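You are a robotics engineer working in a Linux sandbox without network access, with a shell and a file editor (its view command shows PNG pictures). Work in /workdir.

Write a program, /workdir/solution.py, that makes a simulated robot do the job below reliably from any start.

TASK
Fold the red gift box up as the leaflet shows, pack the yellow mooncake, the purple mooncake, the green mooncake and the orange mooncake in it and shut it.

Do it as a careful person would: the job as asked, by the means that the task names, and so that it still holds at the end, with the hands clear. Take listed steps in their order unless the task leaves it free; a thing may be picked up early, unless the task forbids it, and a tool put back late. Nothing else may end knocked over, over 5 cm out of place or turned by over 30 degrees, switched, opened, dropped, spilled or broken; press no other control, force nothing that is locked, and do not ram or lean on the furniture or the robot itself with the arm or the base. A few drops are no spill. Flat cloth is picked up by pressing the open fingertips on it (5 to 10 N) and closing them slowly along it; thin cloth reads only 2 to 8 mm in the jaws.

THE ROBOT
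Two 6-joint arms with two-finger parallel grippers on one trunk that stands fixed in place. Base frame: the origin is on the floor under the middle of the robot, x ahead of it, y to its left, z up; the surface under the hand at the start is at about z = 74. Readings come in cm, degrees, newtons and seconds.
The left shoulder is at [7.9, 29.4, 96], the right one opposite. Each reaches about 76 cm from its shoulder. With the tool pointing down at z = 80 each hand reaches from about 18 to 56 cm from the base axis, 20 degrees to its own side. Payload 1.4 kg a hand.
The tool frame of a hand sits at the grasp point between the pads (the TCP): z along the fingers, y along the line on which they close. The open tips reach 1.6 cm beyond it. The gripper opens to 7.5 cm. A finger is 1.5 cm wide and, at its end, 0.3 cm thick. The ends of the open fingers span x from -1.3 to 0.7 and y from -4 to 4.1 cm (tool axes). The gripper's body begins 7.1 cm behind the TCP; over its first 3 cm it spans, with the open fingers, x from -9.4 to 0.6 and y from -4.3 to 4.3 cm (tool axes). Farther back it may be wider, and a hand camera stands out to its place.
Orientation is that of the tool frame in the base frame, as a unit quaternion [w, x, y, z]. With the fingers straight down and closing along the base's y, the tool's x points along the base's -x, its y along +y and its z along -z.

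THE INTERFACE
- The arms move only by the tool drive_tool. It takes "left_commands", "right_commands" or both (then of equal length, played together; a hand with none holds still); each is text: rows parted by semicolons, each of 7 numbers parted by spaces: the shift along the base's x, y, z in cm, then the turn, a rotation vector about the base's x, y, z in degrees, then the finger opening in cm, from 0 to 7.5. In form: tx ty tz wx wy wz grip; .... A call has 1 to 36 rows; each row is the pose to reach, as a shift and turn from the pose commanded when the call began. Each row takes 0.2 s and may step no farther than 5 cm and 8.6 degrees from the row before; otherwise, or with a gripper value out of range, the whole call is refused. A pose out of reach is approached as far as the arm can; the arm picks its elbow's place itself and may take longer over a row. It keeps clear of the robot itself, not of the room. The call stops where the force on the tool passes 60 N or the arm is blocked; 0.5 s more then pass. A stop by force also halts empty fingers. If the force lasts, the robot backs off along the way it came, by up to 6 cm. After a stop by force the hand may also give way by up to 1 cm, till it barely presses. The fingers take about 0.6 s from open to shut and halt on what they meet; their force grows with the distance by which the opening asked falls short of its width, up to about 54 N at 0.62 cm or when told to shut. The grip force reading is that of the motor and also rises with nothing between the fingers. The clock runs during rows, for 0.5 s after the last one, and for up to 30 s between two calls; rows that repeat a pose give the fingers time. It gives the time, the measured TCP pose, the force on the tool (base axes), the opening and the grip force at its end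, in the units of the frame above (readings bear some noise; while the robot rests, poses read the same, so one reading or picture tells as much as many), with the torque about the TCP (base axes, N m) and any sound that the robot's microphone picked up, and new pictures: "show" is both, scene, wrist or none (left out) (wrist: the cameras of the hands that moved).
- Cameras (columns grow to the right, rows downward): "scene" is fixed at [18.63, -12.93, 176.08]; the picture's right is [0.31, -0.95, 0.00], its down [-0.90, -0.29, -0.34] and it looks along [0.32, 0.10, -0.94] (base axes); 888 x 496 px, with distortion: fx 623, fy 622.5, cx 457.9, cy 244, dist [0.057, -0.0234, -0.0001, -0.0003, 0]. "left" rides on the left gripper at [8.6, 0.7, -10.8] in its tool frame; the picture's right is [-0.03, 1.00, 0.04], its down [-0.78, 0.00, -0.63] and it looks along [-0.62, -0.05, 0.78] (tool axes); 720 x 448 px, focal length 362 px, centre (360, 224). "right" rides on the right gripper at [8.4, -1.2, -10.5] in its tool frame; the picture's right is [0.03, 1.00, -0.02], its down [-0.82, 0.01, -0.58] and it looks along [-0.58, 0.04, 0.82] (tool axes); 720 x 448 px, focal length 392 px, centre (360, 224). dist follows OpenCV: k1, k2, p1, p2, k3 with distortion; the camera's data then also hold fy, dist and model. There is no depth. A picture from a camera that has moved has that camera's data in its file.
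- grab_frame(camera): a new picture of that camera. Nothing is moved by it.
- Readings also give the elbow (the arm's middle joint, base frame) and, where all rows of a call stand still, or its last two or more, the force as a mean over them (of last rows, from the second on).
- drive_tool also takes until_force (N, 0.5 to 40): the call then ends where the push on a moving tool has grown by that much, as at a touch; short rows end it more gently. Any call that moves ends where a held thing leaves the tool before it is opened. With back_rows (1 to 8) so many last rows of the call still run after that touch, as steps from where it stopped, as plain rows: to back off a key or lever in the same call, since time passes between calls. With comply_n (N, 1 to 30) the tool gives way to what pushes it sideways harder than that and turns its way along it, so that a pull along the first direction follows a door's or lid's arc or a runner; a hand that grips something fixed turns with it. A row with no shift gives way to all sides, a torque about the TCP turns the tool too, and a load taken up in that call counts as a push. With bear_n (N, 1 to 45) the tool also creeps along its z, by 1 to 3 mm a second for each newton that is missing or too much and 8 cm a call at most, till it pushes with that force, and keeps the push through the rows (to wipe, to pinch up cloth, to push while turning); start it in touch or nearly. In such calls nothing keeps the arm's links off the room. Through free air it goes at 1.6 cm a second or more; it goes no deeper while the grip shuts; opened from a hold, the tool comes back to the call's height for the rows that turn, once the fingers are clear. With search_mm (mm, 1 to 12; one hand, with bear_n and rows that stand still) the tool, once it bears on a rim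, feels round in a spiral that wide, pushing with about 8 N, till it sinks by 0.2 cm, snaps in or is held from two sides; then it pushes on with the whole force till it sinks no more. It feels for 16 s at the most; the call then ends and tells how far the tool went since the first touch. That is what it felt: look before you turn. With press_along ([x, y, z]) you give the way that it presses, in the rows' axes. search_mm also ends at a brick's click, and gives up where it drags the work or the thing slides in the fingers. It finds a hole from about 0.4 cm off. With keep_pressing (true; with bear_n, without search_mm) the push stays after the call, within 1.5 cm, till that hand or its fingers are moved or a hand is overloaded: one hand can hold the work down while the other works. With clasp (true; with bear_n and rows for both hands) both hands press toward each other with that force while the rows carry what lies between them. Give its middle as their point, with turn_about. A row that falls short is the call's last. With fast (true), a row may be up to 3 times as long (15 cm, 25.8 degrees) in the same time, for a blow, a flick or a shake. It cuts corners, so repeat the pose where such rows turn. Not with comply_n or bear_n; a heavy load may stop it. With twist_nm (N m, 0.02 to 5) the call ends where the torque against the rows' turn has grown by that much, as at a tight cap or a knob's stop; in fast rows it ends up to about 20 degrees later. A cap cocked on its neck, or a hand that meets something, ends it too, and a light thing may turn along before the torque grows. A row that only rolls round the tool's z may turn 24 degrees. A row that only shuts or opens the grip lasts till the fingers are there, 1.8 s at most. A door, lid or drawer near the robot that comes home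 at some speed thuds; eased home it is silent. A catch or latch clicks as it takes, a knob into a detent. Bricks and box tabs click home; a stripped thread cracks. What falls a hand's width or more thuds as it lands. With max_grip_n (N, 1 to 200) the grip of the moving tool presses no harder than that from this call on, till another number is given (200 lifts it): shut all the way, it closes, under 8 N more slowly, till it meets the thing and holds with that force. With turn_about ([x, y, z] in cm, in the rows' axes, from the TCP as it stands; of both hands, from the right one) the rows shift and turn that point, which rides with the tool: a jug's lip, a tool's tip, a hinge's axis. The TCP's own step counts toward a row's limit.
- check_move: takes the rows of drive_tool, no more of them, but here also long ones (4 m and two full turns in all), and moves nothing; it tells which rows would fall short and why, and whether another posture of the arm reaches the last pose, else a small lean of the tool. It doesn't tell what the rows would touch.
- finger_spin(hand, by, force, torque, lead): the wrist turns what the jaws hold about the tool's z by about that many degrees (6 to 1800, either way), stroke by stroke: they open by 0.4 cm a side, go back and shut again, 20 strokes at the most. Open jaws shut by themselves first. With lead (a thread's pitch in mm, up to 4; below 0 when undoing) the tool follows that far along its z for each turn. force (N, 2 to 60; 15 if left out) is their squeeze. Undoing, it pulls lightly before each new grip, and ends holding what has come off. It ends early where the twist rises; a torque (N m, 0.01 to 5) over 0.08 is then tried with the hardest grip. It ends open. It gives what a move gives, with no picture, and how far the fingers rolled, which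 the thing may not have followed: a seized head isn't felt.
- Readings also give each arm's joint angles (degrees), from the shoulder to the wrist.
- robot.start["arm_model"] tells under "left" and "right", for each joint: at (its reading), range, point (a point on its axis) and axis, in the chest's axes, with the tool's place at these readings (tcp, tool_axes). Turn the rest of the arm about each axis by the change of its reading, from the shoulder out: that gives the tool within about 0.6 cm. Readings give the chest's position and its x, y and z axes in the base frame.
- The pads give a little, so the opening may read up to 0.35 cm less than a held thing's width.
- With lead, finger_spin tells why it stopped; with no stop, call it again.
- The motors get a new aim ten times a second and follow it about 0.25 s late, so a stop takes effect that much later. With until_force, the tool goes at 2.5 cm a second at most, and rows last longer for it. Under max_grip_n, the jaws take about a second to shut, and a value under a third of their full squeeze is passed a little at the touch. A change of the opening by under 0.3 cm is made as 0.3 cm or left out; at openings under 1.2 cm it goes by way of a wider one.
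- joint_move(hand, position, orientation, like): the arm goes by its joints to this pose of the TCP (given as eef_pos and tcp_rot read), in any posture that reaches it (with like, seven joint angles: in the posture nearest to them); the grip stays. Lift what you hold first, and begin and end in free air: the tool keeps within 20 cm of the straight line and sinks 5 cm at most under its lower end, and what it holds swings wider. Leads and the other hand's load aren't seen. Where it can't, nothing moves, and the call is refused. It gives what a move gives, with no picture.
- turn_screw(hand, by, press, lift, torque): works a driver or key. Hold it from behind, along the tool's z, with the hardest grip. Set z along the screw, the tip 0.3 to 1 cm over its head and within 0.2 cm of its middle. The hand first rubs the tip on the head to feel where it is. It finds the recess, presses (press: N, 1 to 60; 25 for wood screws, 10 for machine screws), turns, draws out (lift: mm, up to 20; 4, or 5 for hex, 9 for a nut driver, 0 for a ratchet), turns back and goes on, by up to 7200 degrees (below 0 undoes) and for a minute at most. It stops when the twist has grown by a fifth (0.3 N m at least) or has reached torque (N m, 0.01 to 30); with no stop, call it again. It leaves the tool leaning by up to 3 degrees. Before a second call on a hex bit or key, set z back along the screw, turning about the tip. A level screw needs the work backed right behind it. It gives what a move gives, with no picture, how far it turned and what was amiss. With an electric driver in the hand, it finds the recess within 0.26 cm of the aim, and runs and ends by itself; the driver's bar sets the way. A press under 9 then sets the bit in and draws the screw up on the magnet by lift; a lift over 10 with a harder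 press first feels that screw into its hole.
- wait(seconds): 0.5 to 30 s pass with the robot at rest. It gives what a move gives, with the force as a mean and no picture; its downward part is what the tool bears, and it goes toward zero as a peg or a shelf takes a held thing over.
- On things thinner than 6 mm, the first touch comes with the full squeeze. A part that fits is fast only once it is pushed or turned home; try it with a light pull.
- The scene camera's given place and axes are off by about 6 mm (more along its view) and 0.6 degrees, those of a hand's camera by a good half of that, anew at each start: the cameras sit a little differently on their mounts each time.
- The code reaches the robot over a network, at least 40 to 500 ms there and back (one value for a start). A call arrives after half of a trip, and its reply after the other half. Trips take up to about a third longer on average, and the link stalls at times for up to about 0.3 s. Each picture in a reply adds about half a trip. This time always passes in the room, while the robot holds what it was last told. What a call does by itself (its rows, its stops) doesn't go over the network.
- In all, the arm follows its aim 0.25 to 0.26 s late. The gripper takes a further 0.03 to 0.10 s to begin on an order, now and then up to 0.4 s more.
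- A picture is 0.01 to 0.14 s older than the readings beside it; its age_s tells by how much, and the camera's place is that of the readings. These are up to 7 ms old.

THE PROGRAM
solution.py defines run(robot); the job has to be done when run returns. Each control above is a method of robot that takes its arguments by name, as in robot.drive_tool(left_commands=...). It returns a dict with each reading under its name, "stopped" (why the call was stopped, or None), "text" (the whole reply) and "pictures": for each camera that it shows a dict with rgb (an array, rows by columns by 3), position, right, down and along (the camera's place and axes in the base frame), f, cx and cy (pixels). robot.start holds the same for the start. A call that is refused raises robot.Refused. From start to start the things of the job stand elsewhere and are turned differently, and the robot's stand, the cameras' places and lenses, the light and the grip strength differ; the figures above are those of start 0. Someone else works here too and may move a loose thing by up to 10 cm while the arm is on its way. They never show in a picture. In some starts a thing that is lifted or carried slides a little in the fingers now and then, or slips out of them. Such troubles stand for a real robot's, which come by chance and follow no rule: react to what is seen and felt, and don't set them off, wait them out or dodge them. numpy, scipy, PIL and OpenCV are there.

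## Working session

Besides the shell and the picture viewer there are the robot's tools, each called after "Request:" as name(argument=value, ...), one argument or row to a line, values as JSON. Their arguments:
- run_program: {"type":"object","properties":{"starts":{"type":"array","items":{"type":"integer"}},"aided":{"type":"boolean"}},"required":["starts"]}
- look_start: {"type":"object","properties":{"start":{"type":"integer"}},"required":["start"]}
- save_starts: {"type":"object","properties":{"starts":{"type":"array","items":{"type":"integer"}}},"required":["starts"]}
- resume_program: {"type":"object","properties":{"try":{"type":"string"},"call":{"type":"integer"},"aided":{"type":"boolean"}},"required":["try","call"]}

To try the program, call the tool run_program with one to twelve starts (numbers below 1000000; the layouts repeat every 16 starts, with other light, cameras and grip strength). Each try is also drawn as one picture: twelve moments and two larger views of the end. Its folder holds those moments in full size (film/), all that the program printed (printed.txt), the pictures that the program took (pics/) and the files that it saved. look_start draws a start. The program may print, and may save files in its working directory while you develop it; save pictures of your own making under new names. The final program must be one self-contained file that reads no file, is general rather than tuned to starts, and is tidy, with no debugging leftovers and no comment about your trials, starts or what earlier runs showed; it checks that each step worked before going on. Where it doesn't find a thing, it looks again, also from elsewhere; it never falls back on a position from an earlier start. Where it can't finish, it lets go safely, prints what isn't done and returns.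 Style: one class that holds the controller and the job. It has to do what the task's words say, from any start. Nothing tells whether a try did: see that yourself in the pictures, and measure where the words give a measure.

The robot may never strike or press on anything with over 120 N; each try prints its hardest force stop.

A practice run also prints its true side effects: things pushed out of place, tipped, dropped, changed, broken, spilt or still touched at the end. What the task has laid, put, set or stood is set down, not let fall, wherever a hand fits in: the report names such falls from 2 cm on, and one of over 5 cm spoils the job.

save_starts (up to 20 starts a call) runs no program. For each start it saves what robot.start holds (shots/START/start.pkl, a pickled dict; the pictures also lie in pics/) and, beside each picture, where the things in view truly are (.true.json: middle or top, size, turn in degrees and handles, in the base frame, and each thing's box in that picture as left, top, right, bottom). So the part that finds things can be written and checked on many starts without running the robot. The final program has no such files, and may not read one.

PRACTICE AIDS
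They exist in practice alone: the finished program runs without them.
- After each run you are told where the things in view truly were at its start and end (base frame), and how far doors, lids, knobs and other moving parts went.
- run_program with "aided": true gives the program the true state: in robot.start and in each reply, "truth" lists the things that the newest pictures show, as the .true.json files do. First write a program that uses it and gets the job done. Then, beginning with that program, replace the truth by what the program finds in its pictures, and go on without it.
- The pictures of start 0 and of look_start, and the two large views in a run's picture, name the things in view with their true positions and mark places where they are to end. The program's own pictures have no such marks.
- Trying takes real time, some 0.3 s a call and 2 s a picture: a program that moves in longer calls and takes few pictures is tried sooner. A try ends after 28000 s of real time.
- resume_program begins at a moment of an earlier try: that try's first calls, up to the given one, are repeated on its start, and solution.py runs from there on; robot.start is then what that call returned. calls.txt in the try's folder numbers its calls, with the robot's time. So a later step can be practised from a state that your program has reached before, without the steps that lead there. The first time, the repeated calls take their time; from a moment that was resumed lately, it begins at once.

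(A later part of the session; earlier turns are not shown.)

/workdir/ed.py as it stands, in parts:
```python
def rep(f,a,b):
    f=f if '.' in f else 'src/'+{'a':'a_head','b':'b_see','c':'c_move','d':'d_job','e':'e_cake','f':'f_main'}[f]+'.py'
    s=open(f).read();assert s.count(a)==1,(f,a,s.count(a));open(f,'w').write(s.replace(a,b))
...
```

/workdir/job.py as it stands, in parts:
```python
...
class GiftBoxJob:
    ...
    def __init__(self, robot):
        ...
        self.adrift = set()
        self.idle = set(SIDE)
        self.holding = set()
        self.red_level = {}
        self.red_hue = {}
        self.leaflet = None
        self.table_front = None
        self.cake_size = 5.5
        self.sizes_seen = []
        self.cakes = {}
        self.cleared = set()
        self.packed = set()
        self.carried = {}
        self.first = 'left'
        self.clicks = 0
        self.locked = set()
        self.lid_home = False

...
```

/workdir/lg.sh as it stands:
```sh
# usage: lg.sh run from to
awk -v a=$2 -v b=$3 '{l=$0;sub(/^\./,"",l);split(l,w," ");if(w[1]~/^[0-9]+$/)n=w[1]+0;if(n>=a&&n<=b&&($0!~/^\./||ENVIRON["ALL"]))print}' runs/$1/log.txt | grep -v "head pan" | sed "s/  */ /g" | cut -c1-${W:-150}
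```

```bash
cd /workdir; python3 - <<'EOF'
from ed import *
rep('b','        self.sizes_seen = []\n','        self.sizes_seen, self.sizes_felt = [], []\n')
EOF
cat src/d_job.py
```

```text
    # ------------------------------------------------------------------------ handling

    def park(self, hand):
        self.travel(hand, Way((33, 34, 97), tool(0, 15), 7.5), WORLD)
        self.idle.add(hand)

    @staticmethod
    def gazing(axes, target, distance=30):
        """The waypoint from which the hand's camera has the target in clear view beside the open fingers."""
        return Way(target - axes @ (distance * np.array([-.42, 0, .9]) + EYE), axes, 7.5)

    def survey(self):
        """Finds the blank and learns, by looking at it from several sides, where the hands truly are."""
        views = [self.view(camera, picture) for camera, picture in self.robot.start['pictures'].items()]
        self.find_blank(views)
        self.observe(views=views)
        self.find_leaflet(views)
        self.park('right')
        seen = []
        for hand in SIDE:
            views = []
            for yaw, ahead, inward, distance in ((-10, 20, 25, 30), (-65, 25, 0, 30), (-30, 25, -15, 34), (15, 10, 25, 34)):
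                self.travel(hand, self.roomiest(hand, [
                    self.gazing(tool(yaw - SIDE[hand] * self.state[3] - round_by, ahead, inward), (x, 3, 0), distance)
                    for x in (5, 10) for round_by in (0, 25, -25, 50)]))
                views.append(self.view(hand))
                self.observe(views=views[-1:])
            self.find_fingertips(views)
            self.travel(hand, Way((38, 30, 99), tool(-25, 30), 7.5), WORLD)
            seen.append(self.view(hand))
            self.park(hand)
        seen.append(self.view('scene'))
        if self.observe(views=seen[-1:]) < .5:
            raise Unfinished('the blank is not to be seen')
        self.find_leaflet(seen)
        self.table_front = self.on_table(self.obstacles('left')[0].data)[:, 0].min() + 2

    def hold_down(self, hand, at, axes, grip, force):
        """Pins the card to the table."""
        spot = np.array([*at, CARD])
        self.travel(hand, Way(spot + 4 * Z, axes, grip))
        self.move(hand, Way(spot + Z), Way(spot), Way(), Way(push=-force * Z), speed=1)
        self.holding.add(hand)

    def hold_floor(self, hand, wall=90):
        """Pins the box by its floor, clear of the lid up to this angle of the back wall."""
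        ways = [Way(np.array([x, 3, CARD]), tool(yaw, ahead, inward), 0, -24 * Z) for x in (-1, -3) for ahead in (25, 35)
                for yaw, inward in ((-45, 0), (-15, 0), (-50, -15), (-75, -15), (-75, -28), (-100, -28), (-100, 0))]
        way = self.roomiest(hand, ways, 4.5, angles={'back wall': wall})
        self.hold_down(hand, way.at[:2], way.axes, way.grip, 24)

    def slide_box(self, hand, goal):
        """Slides the box, which the hand has pinched, over the table to a place."""
        start, push = self.state[:4].copy(), self.frame(hand)[1].T @ self.push[hand]
        self.move(hand, Way(push=0 * Z))
        held = Way(*self.tip(hand))
        span = goal[:3] + turn(Z * goal[3]) @ held.at - start[:3] - turn(Z * start[3]) @ held.at
        places = np.linspace(start, goal, 3 + int(np.linalg.norm(span) / .8 + abs(goal[3] - start[3]) / 3))
        self.play(hand, [(self.solve(hand, held._replace(at=held.at + .1 * Z), place), self.grip[hand], 0 * Z) for place in places])
        self.state[:4] = goal + np.r_[(self.frame(hand, goal)[1] @ (self.tip(hand, place=goal)[0] - held.at))[:2], 0, 0]
        self.move(hand, held._replace(push=push))
        self.expect(slide=2)

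    def astride_flap(self, hand, flap, angle, grip=0, away=0):
        """The waypoint with the jaws astride a wing or the tuck of the raised lid."""
        x, y = (RIDGE + 2.2, 6.2) if flap == 'tuck flap' else (FLOOR_X + WALL + 4.5, LID_Y + 2.8)
        spin, shift = self.posed(hand, flap, {flap: angle})
        axes = spin @ turn(Y * 90) @ tool(-90, np.interp(self.angle('back wall'), (55, 80), (88, 72)))
        return Way(spin @ (x, y + away, CARD / 2) + shift, axes, grip)

    def take_flap(self, hand, flap):
        self.travel(hand, self.astride_flap(hand, flap, self.angle(flap), 4, 6))
        self.move(hand, self.astride_flap(hand, flap, self.angle(flap), 4), speed=1)
        self.settle(hand)
        self.pinch(hand)

    def leave_flap(self, hand):
        at, axes = self.tip(hand, self.aim[hand])
        self.move(hand, Way(grip=3), Way(), Way(at - 6 * axes[:, 2]))

    def slide_blank(self, hand, goal):
        wing = hand + ' lid wing'
        self.park(OTHER[hand])
        self.take_flap(hand, wing)
        self.slide_box(hand, goal)
        self.leave_flap(hand)
        self.inspect(hand, 'back wall')

    def slide_tray(self, hand, goal):
        self.park(OTHER[hand])
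        if self.locked:
            self.hold_wall(hand)
        else:
            self.hold_front(hand, 0)
        self.slide_box(hand, goal)
        self.inspect(hand, 'front wall')

    def let_go(self, hand, opening=2.6):
        """Eases the push, opens the jaws and draws the hand up and back."""
        at, axes = self.tip(hand)
        self.holding.discard(hand)
        self.move(hand, Way(push=0 * Z), Way(grip=max(self.width(hand), opening)), Way(), Way(at - 3 * axes[:, 2] + 5 * Z))
        self.idle.add(hand)

    def lever(self, hand, panel, spot, length, axes):
        """Bends a flat flap up: one finger pins the card at a spot of the crease, the other's pad lifts the edge."""
        span, edge = min(7.5, length + 1.6), np.array([spot[0], spot[1] + length, 0])

        def tilted(angle, about, reach, **more):
            return Way(about + turn(X * angle) @ Y * reach, turn(X * angle) @ axes, **more)

        def levered(angle):
            return tilted(angle, edge - span * Y + CARD * Z, span / 2, push=-26 * Z)

        self.park(OTHER[hand])
        beside = tilted(-4.5, edge + .9 * Y, -span / 2, grip=span)
        self.travel(hand, beside._replace(at=beside.at + 4 * Z))
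        self.move(hand, Way(beside.at + Z), speed=1)
        self.settle(hand)
        self.contact[hand] = outer = Y @ axes * SIDE[hand] * span / 2
        self.move(hand, Way(beside.at - .15 * Z), Way(), Way(push=-3 * Z), Way(beside.at + (0, -1.6, -.15), push=(0, -2.5, -3)), speed=.4)
        edge[1] = self.tip(hand)[0][1] + span / 2
        self.move(hand, tilted(-4, edge, -span / 2, push=(0, -2, -8)), Way(push=(0, -1.5, -26)))
        steps = list(np.linspace(-2.2, -.2, 5))     # the jaws close bit by bit as the load passes to the inner finger
        for angle in np.arange(-3.5, 6, .5):
            self.contact[hand] = outer * np.interp(angle, (-4, -.5), (1, -1))
            self.move(hand, tilted(angle, edge, -span / 2), Way())
            while steps and max(turn_of(self.tip(hand)[1] @ axes.T)[0], angle - 5) > steps[0]:
                self.play(hand, [(self.aim[hand], self.grip[hand] - .31, self.push[hand])] * 2, max_grip_n=10)
                span, steps = self.width(hand), steps[1:]
            if not steps:
                break
        self.move(hand, *map(levered, np.r_[angle:angle + 4:.5, angle + 5:48:9j]))
        self.dwell(3)
        self.move(hand, *map(levered, np.linspace(48, 24, 5)))
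        self.move(hand, Way(grip=span, push=-2 * Z), Way(grip=7.5, push=0 * Z))
        self.move(hand, Way(self.tip(hand)[0] + (0, 2, 5)), speed=1)
        self.expect({panel: 18}, slide=2)
        self.inspect(hand, panel)

    def inspect(self, hand, *panels, otherwise=None):
        """Looks at these panels, from further sides too while their creases stay in doubt."""
        spin, shift = self.posed(hand, panels[0], {})
        target = spin[:, :2] @ (PANELS[panels[0]].outline.mean(0) * (1, SIDE[hand])) + shift
        distance, aheads = 32, (15, 0, 30, 45, 60)
        if target[2] > 6:
            target, distance, aheads = np.array([3, 1, min(target[2], 11)]), 37, (40, 25, 55)
        for yaw, inward in ((-60, 0), (-20, 20), (-95, 0)):
            self.travel(hand, self.roomiest(hand, [self.gazing(tool(yaw, ahead, inward), target, distance) for ahead in aheads]))
            self.idle.add(hand)
            if self.observe(hand, 'scene', otherwise=otherwise) < SURE:
                self.refind()
            elif all(self.doubt[CREASE[name], CREASE[name]] < 16 for name in panels):
                break

    def refind(self):
        """Searches for a box that is not as expected, and sets it down again if it has rocked back."""
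        hands = [hand for hand in SIDE if hand in self.idle]
        for hand in hands:
            self.travel(hand, self.gazing(tool(-55, 25), (42, 0, TABLE), 42), WORLD)
            self.idle.add(hand)
        views, state, doubt, results = [self.view(camera) for camera in (*hands, 'scene')], self.state, self.doubt, []
        for rock in (0, self.angle('back wall')):
            self.state, self.doubt = self.search(views, np.r_[state[:ROCK], rock]), doubt.copy()
            self.expect({name: self.angle(name) for name in CREASE if abs(self.angle(name)) > 8 and name not in self.locked}, 2)
            results.append((self.observe(views=views), self.state, self.doubt))
        share, self.state, self.doubt = max(results, key=lambda result: result[0])
        if share < SURE:
            self.state, self.doubt = state, doubt
            raise Unfinished('the box is not to be made out')
        if self.state[ROCK] > 10:
            arc = [Way(FLOOR_X * X + turn(Y * rock) @ (-7, 3, CARD), tool(-70, 25, 15), 0)
                   for rock in np.linspace(self.state[ROCK] + 20, 0, 9)]
            self.travel('left', arc[0])
            self.move('left', *arc, speed=.6)
            self.state[ROCK] = 0
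            self.let_go('left')
            self.expect(slide=2)

    def squeeze(self, hand, force):
        self.play(hand, [(self.aim[hand], 0, self.push[hand])] * 5, max_grip_n=force)

    def pinch(self, hand, force=50, thickness=CARD):
        self.squeeze(hand, force)
        if not thickness / 3 < self.width(hand) < thickness + .6:
            raise Unfinished(f'the {hand} hand has missed the card')

    def dwell(self, seconds=5):
        """Gives a bent crease the time to set."""
        self.take(self.robot.wait(seconds=seconds))

    def posed(self, hand, panel, angles):
        """The turn and the shift of a panel at these crease angles, in the terms of the hand's waypoints."""
        mirror = np.array([1, SIDE[hand], 1])
        spin, shift = (part[NAMES.index(panel)] for part in panel_frames(np.r_[WORLD, self.bent(angles)[4:]]))
        return mirror[:, None] * spin * mirror, shift * mirror

    def hooked(self, hand, panel, edge, angles, hook, depth, gap=0):
        """The waypoint at which the pad of the hindmost finger bears a panel's edge, and later its tip the face.

        `hook` gives the axes, the opening, and the push toward the panel's crease and on its face."""
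        spin, shift = self.posed(hand, panel, angles)
        out = np.cross(Z, PANELS[panel].axis) * (1, SIDE[hand], 1)
        spoke, face = spin @ out, spin[:, 2]
        on_pad = spoke @ out > -hook.axes[:, 2] @ out
        forward = -np.sign(hook.axes[:, 1] @ out) * hook.axes[:, 1]
        pad = np.cross(forward, np.cross(out, Z)) if on_pad else spoke
        at = spin @ (*edge, 0) + shift - depth * pad - (gap + .1) * face + forward * hook.grip / 2
        return hook._replace(at=at, push=np.array([-spoke, face]).T @ hook.push * (gap <= 0))

    def against(self, hand, panel, spot, angle, axes, gap=0):
        """The waypoint at which the shut fingers hold a panel at an angle, near a spot of its outside."""
        index, (_, pivot, hinge, outline) = NAMES.index(panel), PANELS[panel]
        mirror = np.array([1, SIDE[hand], 1])
        spin, shift = (part[index] for part in panel_frames(np.r_[WORLD, self.bent({panel: angle})[4:]]))
        spin, spot = mirror[:, None] * spin, np.array([*spot, 0]) * mirror
        edges = FINGER_EDGES @ axes.T @ spin
        level = edges[FINGER_EDGES[:, 2] == 0]
        weights = np.exp(5 * level[:, 2])
        tip = spot - weights @ level / weights.sum()
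        edges += tip
        over = (BOUNDS[index, :, :2] @ edges[:, :2].T < BOUNDS[index, :, 2:]).all(0)
        tip[2] -= edges[over, 2].max(initial=0) + gap
        strain = max(0, angle - max(self.angle(panel), set_after(angle))) * (gap <= 0)
        force = SPRING * np.ptp(outline @ hinge[:2]) * strain / np.cross(hinge, spot - pivot)[2]
        return Way(spin @ tip + shift * mirror, axes, 0, force * spin[:, 2])

    @staticmethod
    def spread(way, grip):
        """The waypoint with the jaws open and the inner finger where the shut ones were."""
        return way._replace(at=way.at + way.axes[:, 1] * grip / 2, grip=grip)

    @staticmethod
    def on_wing(lid, wing, out, grip, wall=None):
        """The waypoint with the jaws astride a wing, for these slopes of the lid, the wing and the back wall."""
        wall = lid if wall is None else wall
        rise, face = turn(-Y * lid)[:, ::2].T
        spoke, across = cos(wing) * Y + sin(wing) * face, sin(wing) * Y - cos(wing) * face
        along = -cos(12) * spoke + sin(12) * rise
        at = ((FLOOR_X, LID_Y, CARD / 2) + turn(-Y * wall) @ X * WALL + 6.5 * rise + out * spoke
              - across * (grip - CARD) / 2)
        return Way(at, np.array([np.cross(across, along), across, along]).T, grip, face * wall / 30)

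    def on_side_flap(self, slope, out, grip):
        way = self.on_wing(0, slope, out, grip)
        return Way(way.at + (-19, FLOOR_Y + WALL + WALL_TOP - LID_Y, 0), way.axes @ turn(-Y * 18), grip)

    def bend_side_flap(self, hand):
        flap = hand + ' inner wall'
        self.bend(flap, 10, lambda: self.lever(hand, flap, (.3, FLOOR_Y + WALL + WALL_TOP), FLAP - WALL - WALL_TOP, tool(0, 25)))

    def hold_side_flap(self, hand):
        self.bend_side_flap(hand)
        under, lift = self.on_side_flap(37, 0, 4.5), min(1.1, self.angle(hand + ' inner wall') / 21)
        self.travel(hand, under._replace(at=under.at + (0, 8, 3)))
        self.move(hand, Way(under.at + (0, 7.5, lift)), speed=.7)
        self.settle(hand)
        self.move(hand, Way(under.at + (0, 3.8, lift)), Way(self.on_side_flap(37, 0, 1.5).at + (0, 3.6, lift + .2), grip=1.5),
                  self.on_side_flap(37, 3.6, CARD), speed=.5)
        self.pinch(hand)

    def drag_blank(self, hand, goal):
        """Draws the flat blank to a place by the end of a side flap."""
        self.hold_side_flap(hand)
        self.slide_box(hand, self.state[:4] - 2.5 * np.r_[turn(Z * self.leaflet[3]) @ X, 0])
        self.slide_box(hand, goal)
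        self.leave_flap(hand)
        self.inspect(hand, 'back wall')

    def lift_back_wall(self, hand):
        """Lifts the lid, and the back wall with it, by one of its wings."""
        helper, wing = OTHER[hand], hand + ' lid wing'
        if self.angle(wing) < 15:
            self.lever(hand, wing, (20, LID_Y), WING, tool(0, 33))
        under, lift = self.on_wing(0, 37, 0, 4.5), np.clip(self.angle(wing) / 33, .4, .8)
        self.travel(hand, under._replace(at=under.at + (0, 7.5, 3)))
< truncated lines 277-325 >
...Way(FLOOR_X * X + spin @ (at - FLOOR_X * X), spin @ axes))
        self.move(hand, self.spread(Way(np.array([-9, 4.3, 1.6]), tool(-90, 32, -44)), 5), speed=1)
        self.move(helper, Way(grip=3.5))
        self.pinch(hand)
        self.leave_flap(helper)
        self.park(helper)
        self.move(hand, self.astride_front(hand, 55), speed=.7)
        self.swing_front_wall(hand, 55, 110, (2, 4.3, 32))

    def fold_front_wall(self, hand):
        """Folds the standing front wall far over by its corner, where the hand passes beside the lid."""
        hold, start = (3.6, 8.1, 52), max(self.angle('front wall'), 55)
        way = self.astride_front(hand, start, 4.5, hold)
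        self.travel(hand, way._replace(at=way.at - 6 * way.axes[:, 2]))
        self.move(hand, way, speed=1)
        self.settle(hand)
        self.pinch(hand)
        self.slide_box(hand, np.r_[42, self.state[1:3], 3 * SIDE[hand]])
        self.swing_front_wall(hand, start, 141, hold)

    def swing_front_wall(self, hand, start, most, hold):
        def swing(*ends):
            self.move(hand, *(self.astride_front(hand, angle, 0, hold)._replace(push=-max(0, angle - rest) / 18 * Z)
                              for angle in np.linspace(*ends, 9)), speed=.7)

        rest = set_after(most)
        swing(start, most)
        self.dwell(8)
        swing(most, rest)
        self.expect({'front wall': rest})
        self.leave_flap(hand)
        self.inspect(hand, 'front wall')

    def steady(self, hand, hold, panel):
        """Has the other hand take hold of the box, unless it has one, and looks how the panel lies then."""
        if OTHER[hand] not in self.holding:
            self.expect()
            self.inspect(hand, panel)
            hold(OTHER[hand])
            self.expect()
            self.inspect(hand, panel)

    def fold_ear(self, hand, wall, angle=150):
        """Turns an ear of a standing wall in, and so far beyond that it stays along the floor's edge."""
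        ear, end = f'{hand} {wall} ear', END[wall]

        def behind(angle, gap=0):
            axes = tool(np.clip((angle - 35) / 2, 0, 50), 0, 55) if end > 0 else tool(-85, 48, np.interp(angle, (50, 140), (-22, 15)))
            return self.against(hand, ear, (9.5 * end, EAR_Y + 4.2), angle, axes, gap)

        self.steady(hand, self.hold_front, ear)
        start = min(self.angle(ear), 0) - 10 * (end < 0)
        first = behind(start, 1.2)
        self.travel(hand, first._replace(at=first.at + (0, 4, 3)))
        self.move(hand, Way(first.at + ((0, 3.6, 0) if end > 0 else (-1, 5, 0))), first)
        self.follow(hand, map(behind, np.arange(angle, start + 10, -14)[::-1]))
        self.dwell()
        self.move(hand, *(behind(a, .3) for a in np.linspace(angle - 10, 60, 6)))
        self.move(hand, Way(self.tip(hand)[0] + (0, 2, 4)))
        self.expect({ear: set_after(angle)})
        self.inspect(hand, ear)

    def astride_ear(self, hand, wall, fold=90, grip=0):
        ear = hand + ' back ear'
        spin, shift = self.posed(hand, ear, {'back wall': wall, ear: fold})
        return Way(spin @ (9.5, EAR_Y + 3.5, CARD / 2) + shift, tool(0, wall - 46), grip)

    def hold_ear(self, hand):
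        """Pinches the back wall's folded ear, the handle by which the wall is righted and the box held."""
        way = self.astride_ear(hand, self.angle('back wall'), self.angle(hand + ' back ear'), 3)
        self.travel(hand, way._replace(at=way.at - 5.5 * way.axes[:, 2]))
        self.move(hand, way, speed=1)
        self.settle(hand)
        self.pinch(hand)
        self.holding.add(hand)
        self.lower_ear(hand, 72)

    def lower_ear(self, hand, wall):
        """Turns the back wall to an angle by the ear that the hand holds."""
        at, hinge, start = self.tip(hand)[0], PANELS['back wall'].pivot, self.angle('back wall')
        for angle in np.linspace(start, wall, 3)[1:]:
            spin = turn(Y * (start - angle))
            self.move(hand, Way(hinge + spin @ (at - hinge), tool(0, angle - 46), 0, (30 - angle) / 7 * Z), speed=.5)
        self.expect({'back wall': wall, hand + ' back ear': 90}, 1, 5)

    def hold_front(self, hand, force=18):
        """Pins the box at the foot of the front wall, which the jaws hold a little short of upright."""
        def astride(angle, height, grip):
            return self.astride_front(hand, angle, grip, (height, 4.3, 32))

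        start = self.angle('front wall')
        self.travel(hand, astride(start, 8.5, 3.5))
        self.move(hand, astride(start, 5, 3.5), astride(84, 2, 3), speed=1)
        self.settle(hand)
        self.move(hand, astride(84, 1.2, 1.5), speed=.5)
        self.pinch(hand, 30)
        self.move(hand, astride(84, .3, 0), Way(push=-force * Z))
        self.holding.add(hand)
        self.expect({'front wall': 84}, 1, 3)

    def raise_side(self, hand):
        """Stands a side wall up by the edge of its inner half."""
        chain = [f'{hand} {name}' for name in SIDE_WALL]
        self.steady(hand, self.hold_wall if self.locked else self.hold_front, chain[2])
        start = [self.angle(name) for name in chain]

        def lifted(angle, gap=0):
            angles = dict(zip(chain, np.maximum(start, (angle, angle / 6, 20 * (angle > 5)))))
            hook = Way(None, tool(0, 22, np.interp(angle, (30, 90), (50, 32))), 4.5, (0, angle / 80))
            return self.hooked(hand, chain[2], (-1, FLOOR_Y + FLAP), angles, hook, 2.6, gap)

        first = lifted(0)
        first.at[2] = max(first.at[2], 2.2)
        self.travel(hand, Way(first.at + (0, 3.5, 3), first.axes, first.grip))
        self.move(hand, Way(first.at + 3.5 * Y), speed=.7)
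        self.settle(hand)
        self.move(hand, first, Way(), Way(), *map(lifted, range(10, 91, 10)), speed=.7)
        self.dwell()
        self.move(hand, *(lifted(angle, .6) for angle in range(80, 39, -10)))
        at = self.tip(hand)[0]
        self.move(hand, Way(at + (0, 2.5, 1)), Way(at + (0, 3, 5)))
        self.expect({chain[0]: 50, chain[2]: 20})
        self.inspect(hand, chain[0], chain[2])

    def roll_side(self, hand):
        """Rolls a side wall's inner half over the ears with one finger while the other holds the outer half."""
        chain = [f'{hand} {name}' for name in SIDE_WALL]
        start = [self.angle(name) for name in chain]

        def rolled(outer, bend, lean, gap=0):
            bend = max(bend, start[1] + start[2] - 10)
            top = max(bend / 3, bend - 90)
            spin, shift = self.posed(hand, chain[2], dict(zip(chain, (outer, top, bend - top))))
            at = spin @ (np.interp(bend, (30, 110), (.5, 1.2)), FLOOR_Y + FLAP - 1.5, -.2 - gap) + shift
            across = (.2 + gap + (FLOOR_Y - at[1]) * sin(outer) + at[2] * cos(outer)) / sin(outer + lean)
            return self.spread(Way(at, tool(0, 47, lean), push=-3 * Z * (bend > 100)), across if bend > outer + 7 else 6)

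        first = rolled(start[0], start[1] + start[2], 40, 1.5)
        self.travel(hand, first._replace(at=first.at + (0, 2, 2)))
        self.move(hand, first)
        self.settle(hand)
        self.move(hand, rolled(55, 15, 40), rolled(60, 20, 40), rolled(70, 25, 40), rolled(82, 28, 40), rolled(86, 50, 40), speed=.7)
        for bend, lean in ((70, 36), (90, 30), (110, 24), (135, 18), (155, 10), (170, 0)):
            self.move(hand, rolled(88, bend, lean), speed=.5, max_grip_n=10)
            if bend == 110 and hand == self.first:
                self.lower_ear(OTHER[hand], 91)
        self.squeeze(hand, 10)
        self.squeeze(hand, 40)
        self.holding.add(hand)
        self.expect(dict(zip(chain, (90, 58, 122))), 1, 2)

    def seat_tabs(self, hand):
        """Presses the rolled wall down with the palm while the inner finger alone holds its tabs over the slots."""
        def bearing_down(force, outward=0, gap=0):
            axes = tool(0, 47) @ turn(-X * .7 * outward)
            return Way((-3.4, 9.4, WALL + 2 * CARD + gap) - axes @ HEEL, axes, 2.2, outward * Y - force * Z)

        self.clicks, self.contact[hand] = 0, HEEL
        self.move(OTHER[hand], Way(push=-20 * Z))
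        for outward in (8, 10, 7, 11, 9):
            self.move(hand, bearing_down(0, outward, .7), Way(), Way(), Way(), speed=.4)
            for force in (6, 14, 22, 29, 35):
                if not self.clicks:
                    self.move(hand, bearing_down(force, outward), speed=.4)
                    self.dwell(1.5)
            seated = self.clicks > 0
            if seated:
                self.move(hand, bearing_down(34, 5))
                self.dwell(4)
            self.move(hand, bearing_down(15), bearing_down(0), bearing_down(0, 0, .6))
            self.squeeze(hand, 40)
            if seated:
                break
        self.move(OTHER[hand], Way(push=0 * Z))
        return self.clicks > 0

    def hold_wall(self, hand):
        """Pins the finished tray by its side wall, in front of the wing."""
        way = Way(np.array([-1.5, EAR_Y, 3.9]), tool(0, 46), 3)
        self.travel(hand, way._replace(at=way.at + (-2, 0, 4.5)))
        self.move(hand, way, speed=1)
        self.settle(hand)
        self.pinch(hand, 50, 3 * CARD)
        self.move(hand, Way(push=-16 * Z))
        self.holding.add(hand)

    def twist(self, hand, flap, most):
        """Pinches a flap of the raised lid and turns it to an angle."""
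        rest = set_after(most)
        self.recentre(hand)
        self.steady(hand, self.hold_wall, 'lid')
        self.take_flap(hand, flap)
        self.move(hand, *(self.astride_flap(hand, flap, angle) for angle in np.linspace(self.angle(flap), most, 9)), speed=.7)
        self.dwell()
        self.move(hand, *(self.astride_flap(hand, flap, angle) for angle in np.linspace(most, rest, 4)))
        self.leave_flap(hand)
        self.expect({flap: rest})
        self.inspect(hand, flap, 'lid')

    def fold_wing(self, hand):
        """Turns a wing round onto the lid and presses it flat there, so that it springs back only to upright."""
        wing = hand + ' lid wing'
        self.bend(wing, 45, lambda: self.twist(hand, wing, 104))
        self.steady(hand, self.hold_wall, 'lid')
        spin, shift = self.posed(hand, 'lid', {})
        crease = spin @ (FLOOR_X + WALL + 4.8, LID_Y, 0) + shift

        def sweeping(before, beside, grip, push=(0, 0)):
            return self.spread(Way(crease + (-before, beside, 0), tool(-90, 71), push=-np.array([*push, 0])), grip)

        self.travel(hand, sweeping(3.3, 6.5, 5.2))
        self.move(hand, sweeping(3.3, 3, 5.2))
        self.follow(hand, [sweeping(3.7, 1, 5.2, (.8, 2.5)), sweeping(3.7, 0, 5.2, (.2, 3)),
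                           sweeping(3.5, -1.3, 4.6, (0, 3)), sweeping(2.7, -2.4, 3, (0, 3))])
        self.move(hand, sweeping(1.2, -3.1, 1.3, (0, 1.5)), speed=.6, max_grip_n=50)
        self.dwell(10)
        self.move(hand, sweeping(3, -2.5, 4), sweeping(3.7, 0, 5), sweeping(3.7, 6, 5))
        self.expect({wing: 100})
        self.inspect(hand, wing)

    def hold_rim(self, hand):
        """Pins the tray by the top of its side wall, from outside the sweep of the lid."""
        way = Way(np.array([-3.3, 9.2, WALL + .8]), tool(-90, 66), 4)
        self.travel(hand, way._replace(at=way.at + (0, 2, 3)))
        self.move(hand, Way(way.at + .7 * Z), speed=.7)
        self.settle(hand)
        self.move(hand, Way(way.at - .2 * Z), Way(), Way(push=-20 * Z), speed=.4)
        self.holding.add(hand)
        if self.tip(hand)[0][2] < WALL - 2:
            raise Unfinished(f'the {hand} hand has slipped off the wall')

    def astride_ridge(self, hand, lid, tuck, gap=0):
        """The waypoint with one fingertip on the tuck and, once the lid is low enough, the other on the lid."""
        angles, points, faces = {'lid': lid, 'tuck flap': tuck, 'back wall': 90}, [], []
        for panel, x in (('tuck flap', 3.2), ('lid', -2.3)):
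            spin, shift = self.posed(hand, panel, angles)
            points.append(spin @ (RIDGE + x, -1, -.2) + shift)
            faces.append(spin[:, 2])
        span = points[1] - points[0]
        axes = tool(-90, np.interp(lid, (0, 45), (42, 20)), -max(-8, bearing(span[0], span[2])))
        way = Way(points[0] - gap * axes[:, 2], axes, push=(faces[0] * (tuck - 45) / 14 + faces[1] * lid / 30) * (gap <= 0))
        return self.spread(way, np.linalg.norm(span))

    def open_lid(self, hand):
        """Stands the lid up again, with a finger's pad under the tuck that has stayed outside."""
        def under(lid, gap=0, away=0):
            spin, shift = self.posed(hand, 'tuck flap', {'lid': lid})
            axes = turn(-Y * min(lid + self.angle('tuck flap'), 85)) @ tool(-90, 72)
            push = spin[:, 2] * min(0, lid - 50) / 25 * (gap <= 0)
            return self.spread(Way(spin @ (RIDGE + 3.3, 5.5 + away, CARD + gap) + shift, axes, push=push), 5.5)

        self.steady(hand, self.hold_rim, 'lid')
        start = self.angle('lid')
        self.travel(hand, under(start, 2.7, 6))
        self.settle(hand)
        self.move(hand, under(start, 2.7), under(start), speed=.7)
        self.steer(hand, map(under, np.linspace(start, -14, 10)))
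        self.dwell(10)
        self.move(hand, under(0, 1), under(10, 1.5), under(10, 1.5, 6))
        self.expect({'lid': 10, 'tuck flap': 50})
        self.inspect(hand, 'tuck flap', 'lid')

    def on_lid(self, hand, lid, force, lean=0):
        """The waypoint with the fingertips pressing on the lid, close to its ridge."""
        spin, shift = self.posed(hand, 'lid', {'lid': lid, 'back wall': 90})
        axes, grip = tool(-90, 20, -lean), 4.6 - lean / 55
        return Way(spin @ (RIDGE - 2.3, -1, -.2) + shift - axes[:, 1] * grip / 2, axes, grip, force * spin[:, 2])

    def shut_lid(self, hand):
        """Lowers the lid and bends the tuck in behind the front wall."""
        self.steady(hand, self.hold_rim, 'lid')
        lid, tuck = self.angle('lid'), self.angle('tuck flap')
        path = np.r_[np.linspace((lid, tuck), (52, 68), 8), np.linspace((52, 75), (55, 114), 7), np.linspace((57, 114), (72, 106), 6)]
        self.travel(hand, self.astride_ridge(hand, lid, tuck, 2))
        self.move(hand, self.astride_ridge(hand, lid, tuck, .2), speed=.6)
        self.steer(hand, [self.astride_ridge(hand, *angles) for angles in path])
        self.move(hand, self.on_lid(hand, 74, 3, 40), speed=.7)
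        self.release()
        self.move(hand, *(self.on_lid(hand, lid, 4, lean) for lid, lean in ((80, 27), (83, 17), (86, 8), (88, 0))), speed=.4)
        self.press_lid(hand)

    def press_lid(self, hand):
        if hand in self.idle:
            self.travel(hand, self.on_lid(hand, self.angle('lid') - 15, 0))
        self.move(hand, self.on_lid(hand, 90, 4), speed=.4)
        self.move(hand, self.on_lid(hand, 91, 15))
        self.dwell(10)
        self.lid_home = self.tip(hand)[0][2] < WALL + .6
        self.let_go(hand)
        self.expect({'lid': 90, 'tuck flap': 90}, spread=8)
        self.inspect(hand, 'lid', otherwise={'lid': 55, 'tuck flap': 55})
```

```bash
cd /workdir; grep -n "^--\|^==\|NOTE\|EXC" runs/141_start8/log.txt | cut -c1-130 | tail -32; cat lq.sh
```

```text
160:-- fold the left inner wall 188 
200:-- fold the back wall 231 
232:NOTE 263 the right hand was stopped: stopped in row 5 (right hand): the arm was blocked; the comman
247:NOTE refind 271
257:-- fold the back wall 279 AGAIN1
282:-- slide the box into reach 293 
304:-- fold the back wall 305 
325:-- fold the front wall 317 
326:-- fold the right inner wall 317 
436:-- fold the front wall 377 
467:== s.fold_ears() from call 394 t 789.1
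468:-- slide the box into reach 394 
496:-- fold the left front ear 409 
553:-- fold the left back ear 442 
588:-- slide the box into reach 461 
622:-- fold the right front ear 479 
677:-- fold the right back ear 511 
710:== s.fold_side_walls() from call 529 t 1021.6
711:-- lock the right wall 529 
715:-- fold the right outer wall 532 
853:-- lock the left wall 607 
857:-- slide the box into reach 610 
889:-- fold the left outer wall 627 
967:NOTE 672 the right hand was stopped: row 1 (row 1: the arm would meet the robot's body; short by 3.
983:NOTE refind 681
993:-- lock the left wall 689 AGAIN1
1000:NOTE 695 the right hand has no free way
1011:NOTE refind 700
1021:-- lock the left wall 708 AGAIN2
1028:NOTE 714 the right hand has no free way
1039:NOTE refind 719
1049:EXC Unfinished('I could not lock the left wall') [('fold_side_walls', 1989), ('until', 92), ('until', 1878)]
sh lg.sh ${1:-$(ls runs | tail -1)} ${2:-0} ${3:-9999} | awk '!/lever|settle/||/=|box/' | cut -c1-${W:-150}
```

```bash
cd /workdir; W=150 sh lq.sh 141_start8 596 696 | head -90
```

```text
 596 seat_tabs r 1.9,10.0,-0.7 e -1.5,-0.3,-2.2 w2.2 rwt=76 riw=104
 !! {'stops so far': 1}
 W 1.1,-7.9,-35.0 w2.22 89.7 79.4 Y9.146 z0.032 89.5 0 
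 !! {'heard': 'click, click', 'stops so far': 1}
 598 seat_tabs r 3.2,9.1,2.1 e -0.2,-0.3,0.1 w2.2 box(44.9 1.5 74.0 9 t2) bw=86 fw=86 rwt=80 riw=99
 !! {'stops so far': 1}
 599 squeeze r 3.1,9.2,2.1 e -0.3,-0.2,0.1 w0.9 
 !! {'stops so far': 1}
 600 seat_tabs r 2.8,10.4,1.9 e -0.5,-0.1,-0.3 w2.3 rwt=78 riw=102
 !! {'stops so far': 1}
 601 seat_tabs r 1.9,9.9,-0.7 e -1.5,-0.1,-2.1 w2.2 box(45.0 1.4 73.8 9 t0) rwt=80 riw=100
 !! {'stops so far': 1}
 W 0.7,-5.0,-34.0 w2.15 89.6 85.6 Y9.146 z-0.042 89.5 0 2
 !! {'stops so far': 1}
 603 seat_tabs r 3.4,9.4,2.1 e 0.1,-0.0,0.1 w2.2 rwt=85 riw=94
 !! {'stops so far': 1}
 604 squeeze r 3.4,9.2,2.2 e 0.0,-0.2,0.2 w0.9 box(45.0 1.3 74.0 9 t2)
 !! {'stops so far': 1}
 605 seat_tabs l -6.0,3.9,1.3 e 0.4,-0.4,0.8 w0.2 
 !! {'stops so far': 1}
 606 let_go l -6.1,5.2,9.1 e 0.3,-0.4,0.4 w2.6 
 !! {'stops so far': 1}
 607 fold_side r 2.9,9.1,1.4 e -0.5,-0.3,-0.6 w0.9 
-- lock the left wall 607 
 !! {'stops so far': 1}
 610 OBS ls 0.82 -0.5,0.1,0.2,-0.5 fw=88 bw=86 lfe=90 lbe=83 liw=31(27) rfe=90 rbe=90 rlw=3 row=90 rwt=87 riw=93 0.8s
-- slide the box into reach 610 
 !! {'stops so far': 1}
 !! {'stops so far': 1}
 612 let_go r 1.2,9.5,9.0 e 0.6,-0.1,0.6 w2.6 box(44.8 1.2 73.8 9 t0)
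 !! {'stops so far': 1}
 !! {'stops so far': 1}
 614 hold_wall r -1.6,9.5,3.8 e -0.1,0.0,-0.1 w3.0 
 !! {'stops so far': 1}
 !! {'stops so far': 1}
 !! {'stops so far': 1}
 !! {'stops so far': 1}
 !! {'stops so far': 1}
 619 squeeze r -1.8,9.7,3.6 e -0.3,0.2,-0.3 w0.9 rwt=83 riw=98
 !! {'stops so far': 1}
 620 hold_wall r -2.5,9.4,2.9 e -1.0,-0.1,-1.0 w0.9 
 !! {'stops so far': 1}
 621 slide_box r -1.7,9.7,3.7 e -0.2,0.2,-0.2 w0.9 
 !! {'stops so far': 1}
 622 slide_box r -4.9,22.5,4.0 e 0.1,-0.3,0.2 w0.9 box(43.3 -11.9 73.9 10 t0)
 !! {'stops so far': 1}
 623 slide_box r -2.5,9.4,3.1 e -0.8,-0.3,-0.5 w0.9 box(43.0 -12.0 73.8 10 t0)
 !! {'stops so far': 1}
 624 let_go r -4.0,9.5,10.9 e 0.5,0.1,0.6 w2.6 
 !! {'stops so far': 1}
 627 OBS rs 0.86 -0.5,0.2,0.3,-0.3 fw=88 bw=87 lfe=89? lbe=84 liw=31 rfe=90 rbe=90 rlw=4 row=89 rwt=87(81) riw=93(98) 0.3s
-- fold the left outer wall 627 
 !! {'stops so far': 1}
 630 OBS ls 0.86 -0.5,-0.0,0.3,-0.7 fw=88 bw=87 lfe=90? lbe=83 liw=31(27) rfe=90 rbe=90 rlw=4 row=89 rwt=87(81) riw=93(98) 0.4s
 !! {'stops so far': 1}
 !! {'stops so far': 1}
 632 hold_wall r -1.4,9.5,3.9 e 0.1,0.0,-0.0 w3.0 
 !! {'stops so far': 1}
 !! {'stops so far': 1}
 !! {'stops so far': 1}
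 !! {'stops so far': 1}
 !! {'stops so far': 1}
 637 squeeze r -1.5,9.5,3.9 e 0.0,-0.0,0.0 w0.9 
 !! {'stops so far': 1}
 638 hold_wall r -2.2,9.2,3.2 e -0.7,-0.3,-0.7 w0.9 
 !! {'stops so far': 1}
 641 OBS ls 0.86 -0.5,-0.0,0.3,-0.6 fw=88 bw=87 lfe=90? lbe=84 liw=31(27) rfe=90 rbe=90 rlw=4 row=89 rwt=87(81) riw=93(99) 0.2s
 !! {'stops so far': 1}
 642 travel l -1.2,22.3,5.9 e -0.2,0.1,-0.3 w4.5 fw=88
 !! {'stops so far': 1}
 643 raise_sid l -1.3,22.3,3.1 e -0.3,0.1,-0.0 w4.5 
 !! {'stops so far': 1}
 !! {'stops so far': 1}
 !! {'stops so far': 1}
 !! {'stops so far': 1}
 !! {'stops so far': 1}
 648 raise_sid l -0.8,5.2,11.1 e 0.2,-0.1,0.2 w4.5 lwt=8 liw=43 low=86
 !! {'stops so far': 1}
 !! {'stops so far': 1}
 650 raise_sid l -1.1,15.5,9.2 e -0.1,0.3,-0.4 w4.5 lwt=2 liw=29 low=47
 !! {'stops so far': 1}
 651 raise_sid l -0.8,18.3,14.9 e 0.3,-0.2,0.7 w4.5 
 !! {'stops so far': 1}
 654 OBS ls 0.72 -0.5,0.2,0.3,-0.8 fw=88 bw=87 lfe=87 lbe=83 low=47 liw=32(29) rfe=90 rbe=90 rlw=4 row=89 rwt=87(81) riw=93(99) 0.6s
 !! {'stops so far': 1}
 !! {'stops so far': 1}
 656 roll_side l 0.6,19.5,7.5 e 0.1,-0.1,-0.0 w6.0 
 !! {'stops so far': 1}
 !! {'stops so far': 1}
 !! {'stops so far': 1}
```

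```bash
cd /workdir; echo 'sh lg.sh ${1:-$(ls runs | tail -1)} ${2:-0} ${3:-9999} | grep -v "!! {.stops so far.: [0-9]*}" | awk '"'"'!/lever|settle/||/=|box/'"'"' | cut -c1-${W:-150}' > lq.sh; W=170 sh lq.sh 141_start8 656 696 | head -60
```

```text
 656 roll_side l 0.6,19.5,7.5 e 0.1,-0.1,-0.0 w6.0 
 660 roll_side l 0.9,9.6,8.6 e 0.2,0.3,0.0 w6.0 lwt=5 liw=36 low=87 lbe=89
 661 roll_side l 1.2,8.2,7.8 e 0.4,0.1,0.4 w6.0 lwt=10 liw=47 low=90
 662 roll_side l 1.7,7.3,7.2 e 0.7,-0.4,1.1 w6.0 lwt=13 liw=58
 663 roll_side l 1.6,7.8,5.0 e 0.4,0.2,0.2 w5.4 liw=93 low=88
 664 roll_side l 1.6,8.2,3.4 e 0.4,0.1,0.0 w4.5 liw=121 low=90
 665 roll_side l 1.5,8.1,2.7 e 0.3,-0.4,0.2 w3.2 box(42.7 -12.0 73.8 10 t0) liw=136
 666 roll_side l 1.5,8.3,2.7 e 0.3,-0.8,0.5 w2.4 lwt=19
 667 squeeze l 1.5,8.3,2.7 e 0.3,-0.7,0.5 w2.3 lwt=22
 668 squeeze l 1.4,8.7,2.6 e 0.2,-0.4,0.4 w1.5 lwt=37 liw=131
 !! {'right hand out of reach, approached as far as the arm can': "row 1 (row 1: the arm would meet the robot's body; short by 0.4 cm and 1.0 degrees)", 'stops so far': 1
 !! {'right hand out of reach, approached as far as the arm can': "row 1 (row 1: the arm would meet the robot's body; short by 3.4 cm and 7.0 degrees)", 'stops so far': 1
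 !! {'right hand out of reach, approached as far as the arm can': "row 1 (row 1: the arm would meet the robot's body; short by 3.4 cm and 7.0 degrees)", 'stops so far': 1
 !! {'right hand out of reach, approached as far as the arm can': "row 1 (row 1: the arm would meet the robot's body; short by 3.4 cm and 7.0 degrees)", 'stops so far': 1
 672 seat_tabs r -2.3,9.5,3.2 e 0.0,0.0,0.0 w0.9 lwt=57 liw=123
NOTE 672 the right hand was stopped: row 1 (row 1: the arm would meet the robot's body; short by 3.
 673 let_go l -0.6,9.0,10.1 e 0.2,0.0,0.5 w2.6 lwt=29 liw=77 low=52
 !! {'right hand out of reach, approached as far as the arm can': "row 1 (row 1: the arm would meet the robot's body; short by 0.5 cm and 1.0 degrees)", 'stops so far': 1
 !! {'right hand out of reach, approached as far as the arm can': "row 1 (row 1: the arm would meet the robot's body; short by 0.4 cm and 1.0 degrees)", 'stops so far': 1
 677 let_go r -10.3,10.1,7.9 e -5.8,0.6,-2.4 w2.6 box(38.5 -14.3 73.8 -6 t0) rwt=80
 678 travel r -18.5,21.0,20.6 e -5.8,0.5,-2.4 w7.5 
NOTE refind 681
 686 OBS lrs 0.86 -0.4,0.1,0.3,-0.8 fw=87 bw=86 lfe=87? lbe=83? low=51 lwt=-12 liw=118(76) rfe=90 rbe=90 rlw=4 row=89 rwt=87(80) riw=93(100) 1.7s
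 686 OBS lrs 0.16 -2.8,11.2,0.3,-55.9 fw=88 bw=87? lfe=87? lbe=83? low=90? lwt=58? liw=122?(76) rfe=90 rbe=90 rlw=4 row=89 rwt=87(80) riw=93(100) 20.5s
 689 OBS rs 0.80 -0.4,0.0,0.3,-0.8 fw=88 bw=86 lfe=87? lbe=83? low=51 lwt=-12 liw=118 rfe=90 rbe=90 rlw=5 row=89 rwt=87(80) riw=93(100) 0.6s
-- lock the left wall 689 AGAIN1
 692 OBS ls 0.75 -0.4,0.2,0.3,-0.8 fw=88 bw=87 lfe=87? lbe=83? low=50 lwt=-14(28) liw=117(76) rfe=90 rbe=90 rlw=5 row=89 rwt=87(80) riw=93(100) 0.6s
 695 OBS ls 0.77 -0.2,0.1,0.3,-0.6 fw=88 bw=87 lfe=87? lbe=83? low=50 lwt=-14?(28) liw=117?(76) rfe=90 rbe=90 rlw=5 row=89 rwt=87(80) riw=93(100) 0.7s
NOTE 695 the right hand has no free way
```

```bash
cd /workdir; W=170 sh lq.sh 141_start24 528 575 | head -50; cat t52.py | head -30
```

```text
 528 OBS rs 0.93 -0.1,-0.3,0.2,-0.2 fw=83 bw=43 lfe=85? lbe=87 liw=27? rfe=86 rbe=87 rlw=27 riw=27 0.9s
== s.fold_side_walls() from call 528 t 1004.5
-- lock the right wall 528 
 531 OBS rs 0.93 0.0,-0.5,0.2,-0.5 fw=81 bw=43 lfe=85? lbe=86 liw=28? rfe=86 rbe=86 rlw=26? riw=27 0.8s
-- fold the right outer wall 531 
 533 raise_sid r -1.3,22.2,2.7 e -0.3,-0.2,-0.0 w4.6 
 538 raise_sid r -0.8,5.4,11.3 e 0.2,-0.1,0.2 w4.6 rbe=89 row=84 rwt=8 riw=41 rfe=88
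 540 raise_sid r -1.1,15.6,9.3 e -0.1,0.2,-0.2 w4.6 rbe=86 row=46 rwt=1 riw=25 rfe=86
 541 raise_sid r -0.9,18.6,14.5 e 0.2,0.0,0.3 w4.6 
 544 OBS rs 0.89 -0.2,-0.3,0.2,-0.2 fw=82 bw=42 lfe=85? lbe=86 liw=29 rfe=87 rbe=86 rlw=26? row=45 riw=28(25) 0.8s
 545 let_go l -6.5,5.4,8.9 e 0.3,-0.5,0.4 w2.6 fw=80
 548 OBS rs 0.93 -0.2,-0.2,0.2,-0.4 fw=80 bw=42 lfe=85? lbe=85 liw=30 rfe=85 rbe=86 rlw=26? row=44 riw=29(25) 0.8s
 549 travel l 7.6,9.6,10.2 e -0.1,0.1,0.2 w3.0 LIM34 
 550 hold_ear l 6.9,9.5,7.4 e 0.7,-0.4,2.5 w3.0 LIM34 box(44.7 4.1 74.5 1 t6) lbe=89
 551 settle l 8.6,9.2,6.7 e 2.4,-0.6,1.8 w3.0 LIM34 box(45.2 4.1 76.2 1 t22) low=3 lbe=92
 552 settle l 6.0,10.0,4.2 e -0.1,0.2,-0.7 w3.0 LIM34 box(46.5 4.0 78.6 3 t47) low=1 bw=48 lbe=76
 554 settle l 5.7,10.1,3.8 e -0.4,0.3,-1.1 w3.0 LIM34 lbe=72
 555 squeeze l 6.4,9.4,4.8 e 0.2,-0.4,-0.1 w0.2 LIM34 box(46.7 5.3 78.6 5 t48) lbe=89
 556 lower_ear l 4.0,10.5,4.2 e -1.2,1.1,-0.4 w0.2 box(42.2 5.4 77.9 1 t40) lbe=92
 557 lower_ear l 2.8,10.4,4.3 e -1.3,1.0,0.1 w0.2 box(41.3 5.4 76.4 1 t24) low=3
 560 OBS rs 0.29 3.2,-1.5,-2.4,-0.4 fw=80? bw=72?(48) lfe=85? lbe=90? low=0(4) liw=30? rfe=85? rbe=86? rlw=26? row=44? riw=29?(25) 13.5s
NOTE refind 560
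 561 travel r -14.4,18.9,19.5 e 0.0,-0.1,0.2 w7.5 low=5
 563 OBS rs 0.36 3.3,0.6,-2.4,-2.2 fw=80? bw=72?(48) lfe=85? lbe=90? low=0(5) liw=30? rfe=85? rbe=86? rlw=26? row=44? riw=29?(25) 22.2s
 563 OBS rs 0.34 -4.9,-2.2,-2.4,13.1 fw=80? bw=72?(48) lfe=85? lbe=90? low=0(5) liw=30? rfe=85? rbe=86? rlw=26? row=44? riw=29?(25) 20.4s
NOTE 563 the box is not to be made out
 564 let_go l 1.7,10.8,11.4 e 0.0,0.5,-0.7 w2.6 box(42.7 5.4 78.4 2 t46) lfe=83 low=0 lbe=85
 565 travel l -11.3,30.1,23.0 e -0.1,-0.1,-0.2 w7.5 leaf:-1.5 LIM4 
 567 travel l -11.0,30.1,23.0 e 0.2,-0.1,-0.1 w7.5 leaf:-1.5 
NOTE refind 568
 573 OBS lrs 0.23 12.6,1.0,-4.4,-90.3 fw=80? bw=72? lfe=85? lbe=90?(85) liw=30? rfe=85? rbe=86? rlw=26? row=44? riw=29?(25) 34.1s
 573 OBS lrs 0.47 -5.0,1.7,-4.4,-5.1 fw=80? bw=72? lfe=85? lbe=90?(85) liw=30? rfe=85? rbe=86? rlw=26? row=44? riw=29?(25) 36.6s
 574 travel l -11.3,30.2,23.0 e -0.1,0.0,-0.2 w7.5 leaf:-1.5 
from sim import *
import pickle,sys,time
s=Sim();d=pickle.load(open('runs/%s/at%03d.pkl'%(sys.argv[1],int(sys.argv[2])),'rb'));d.pop('T');s.__dict__.update(d)
print(s.state[:4],s.leaflet,s.table_front)
exec(sys.argv[3])
```

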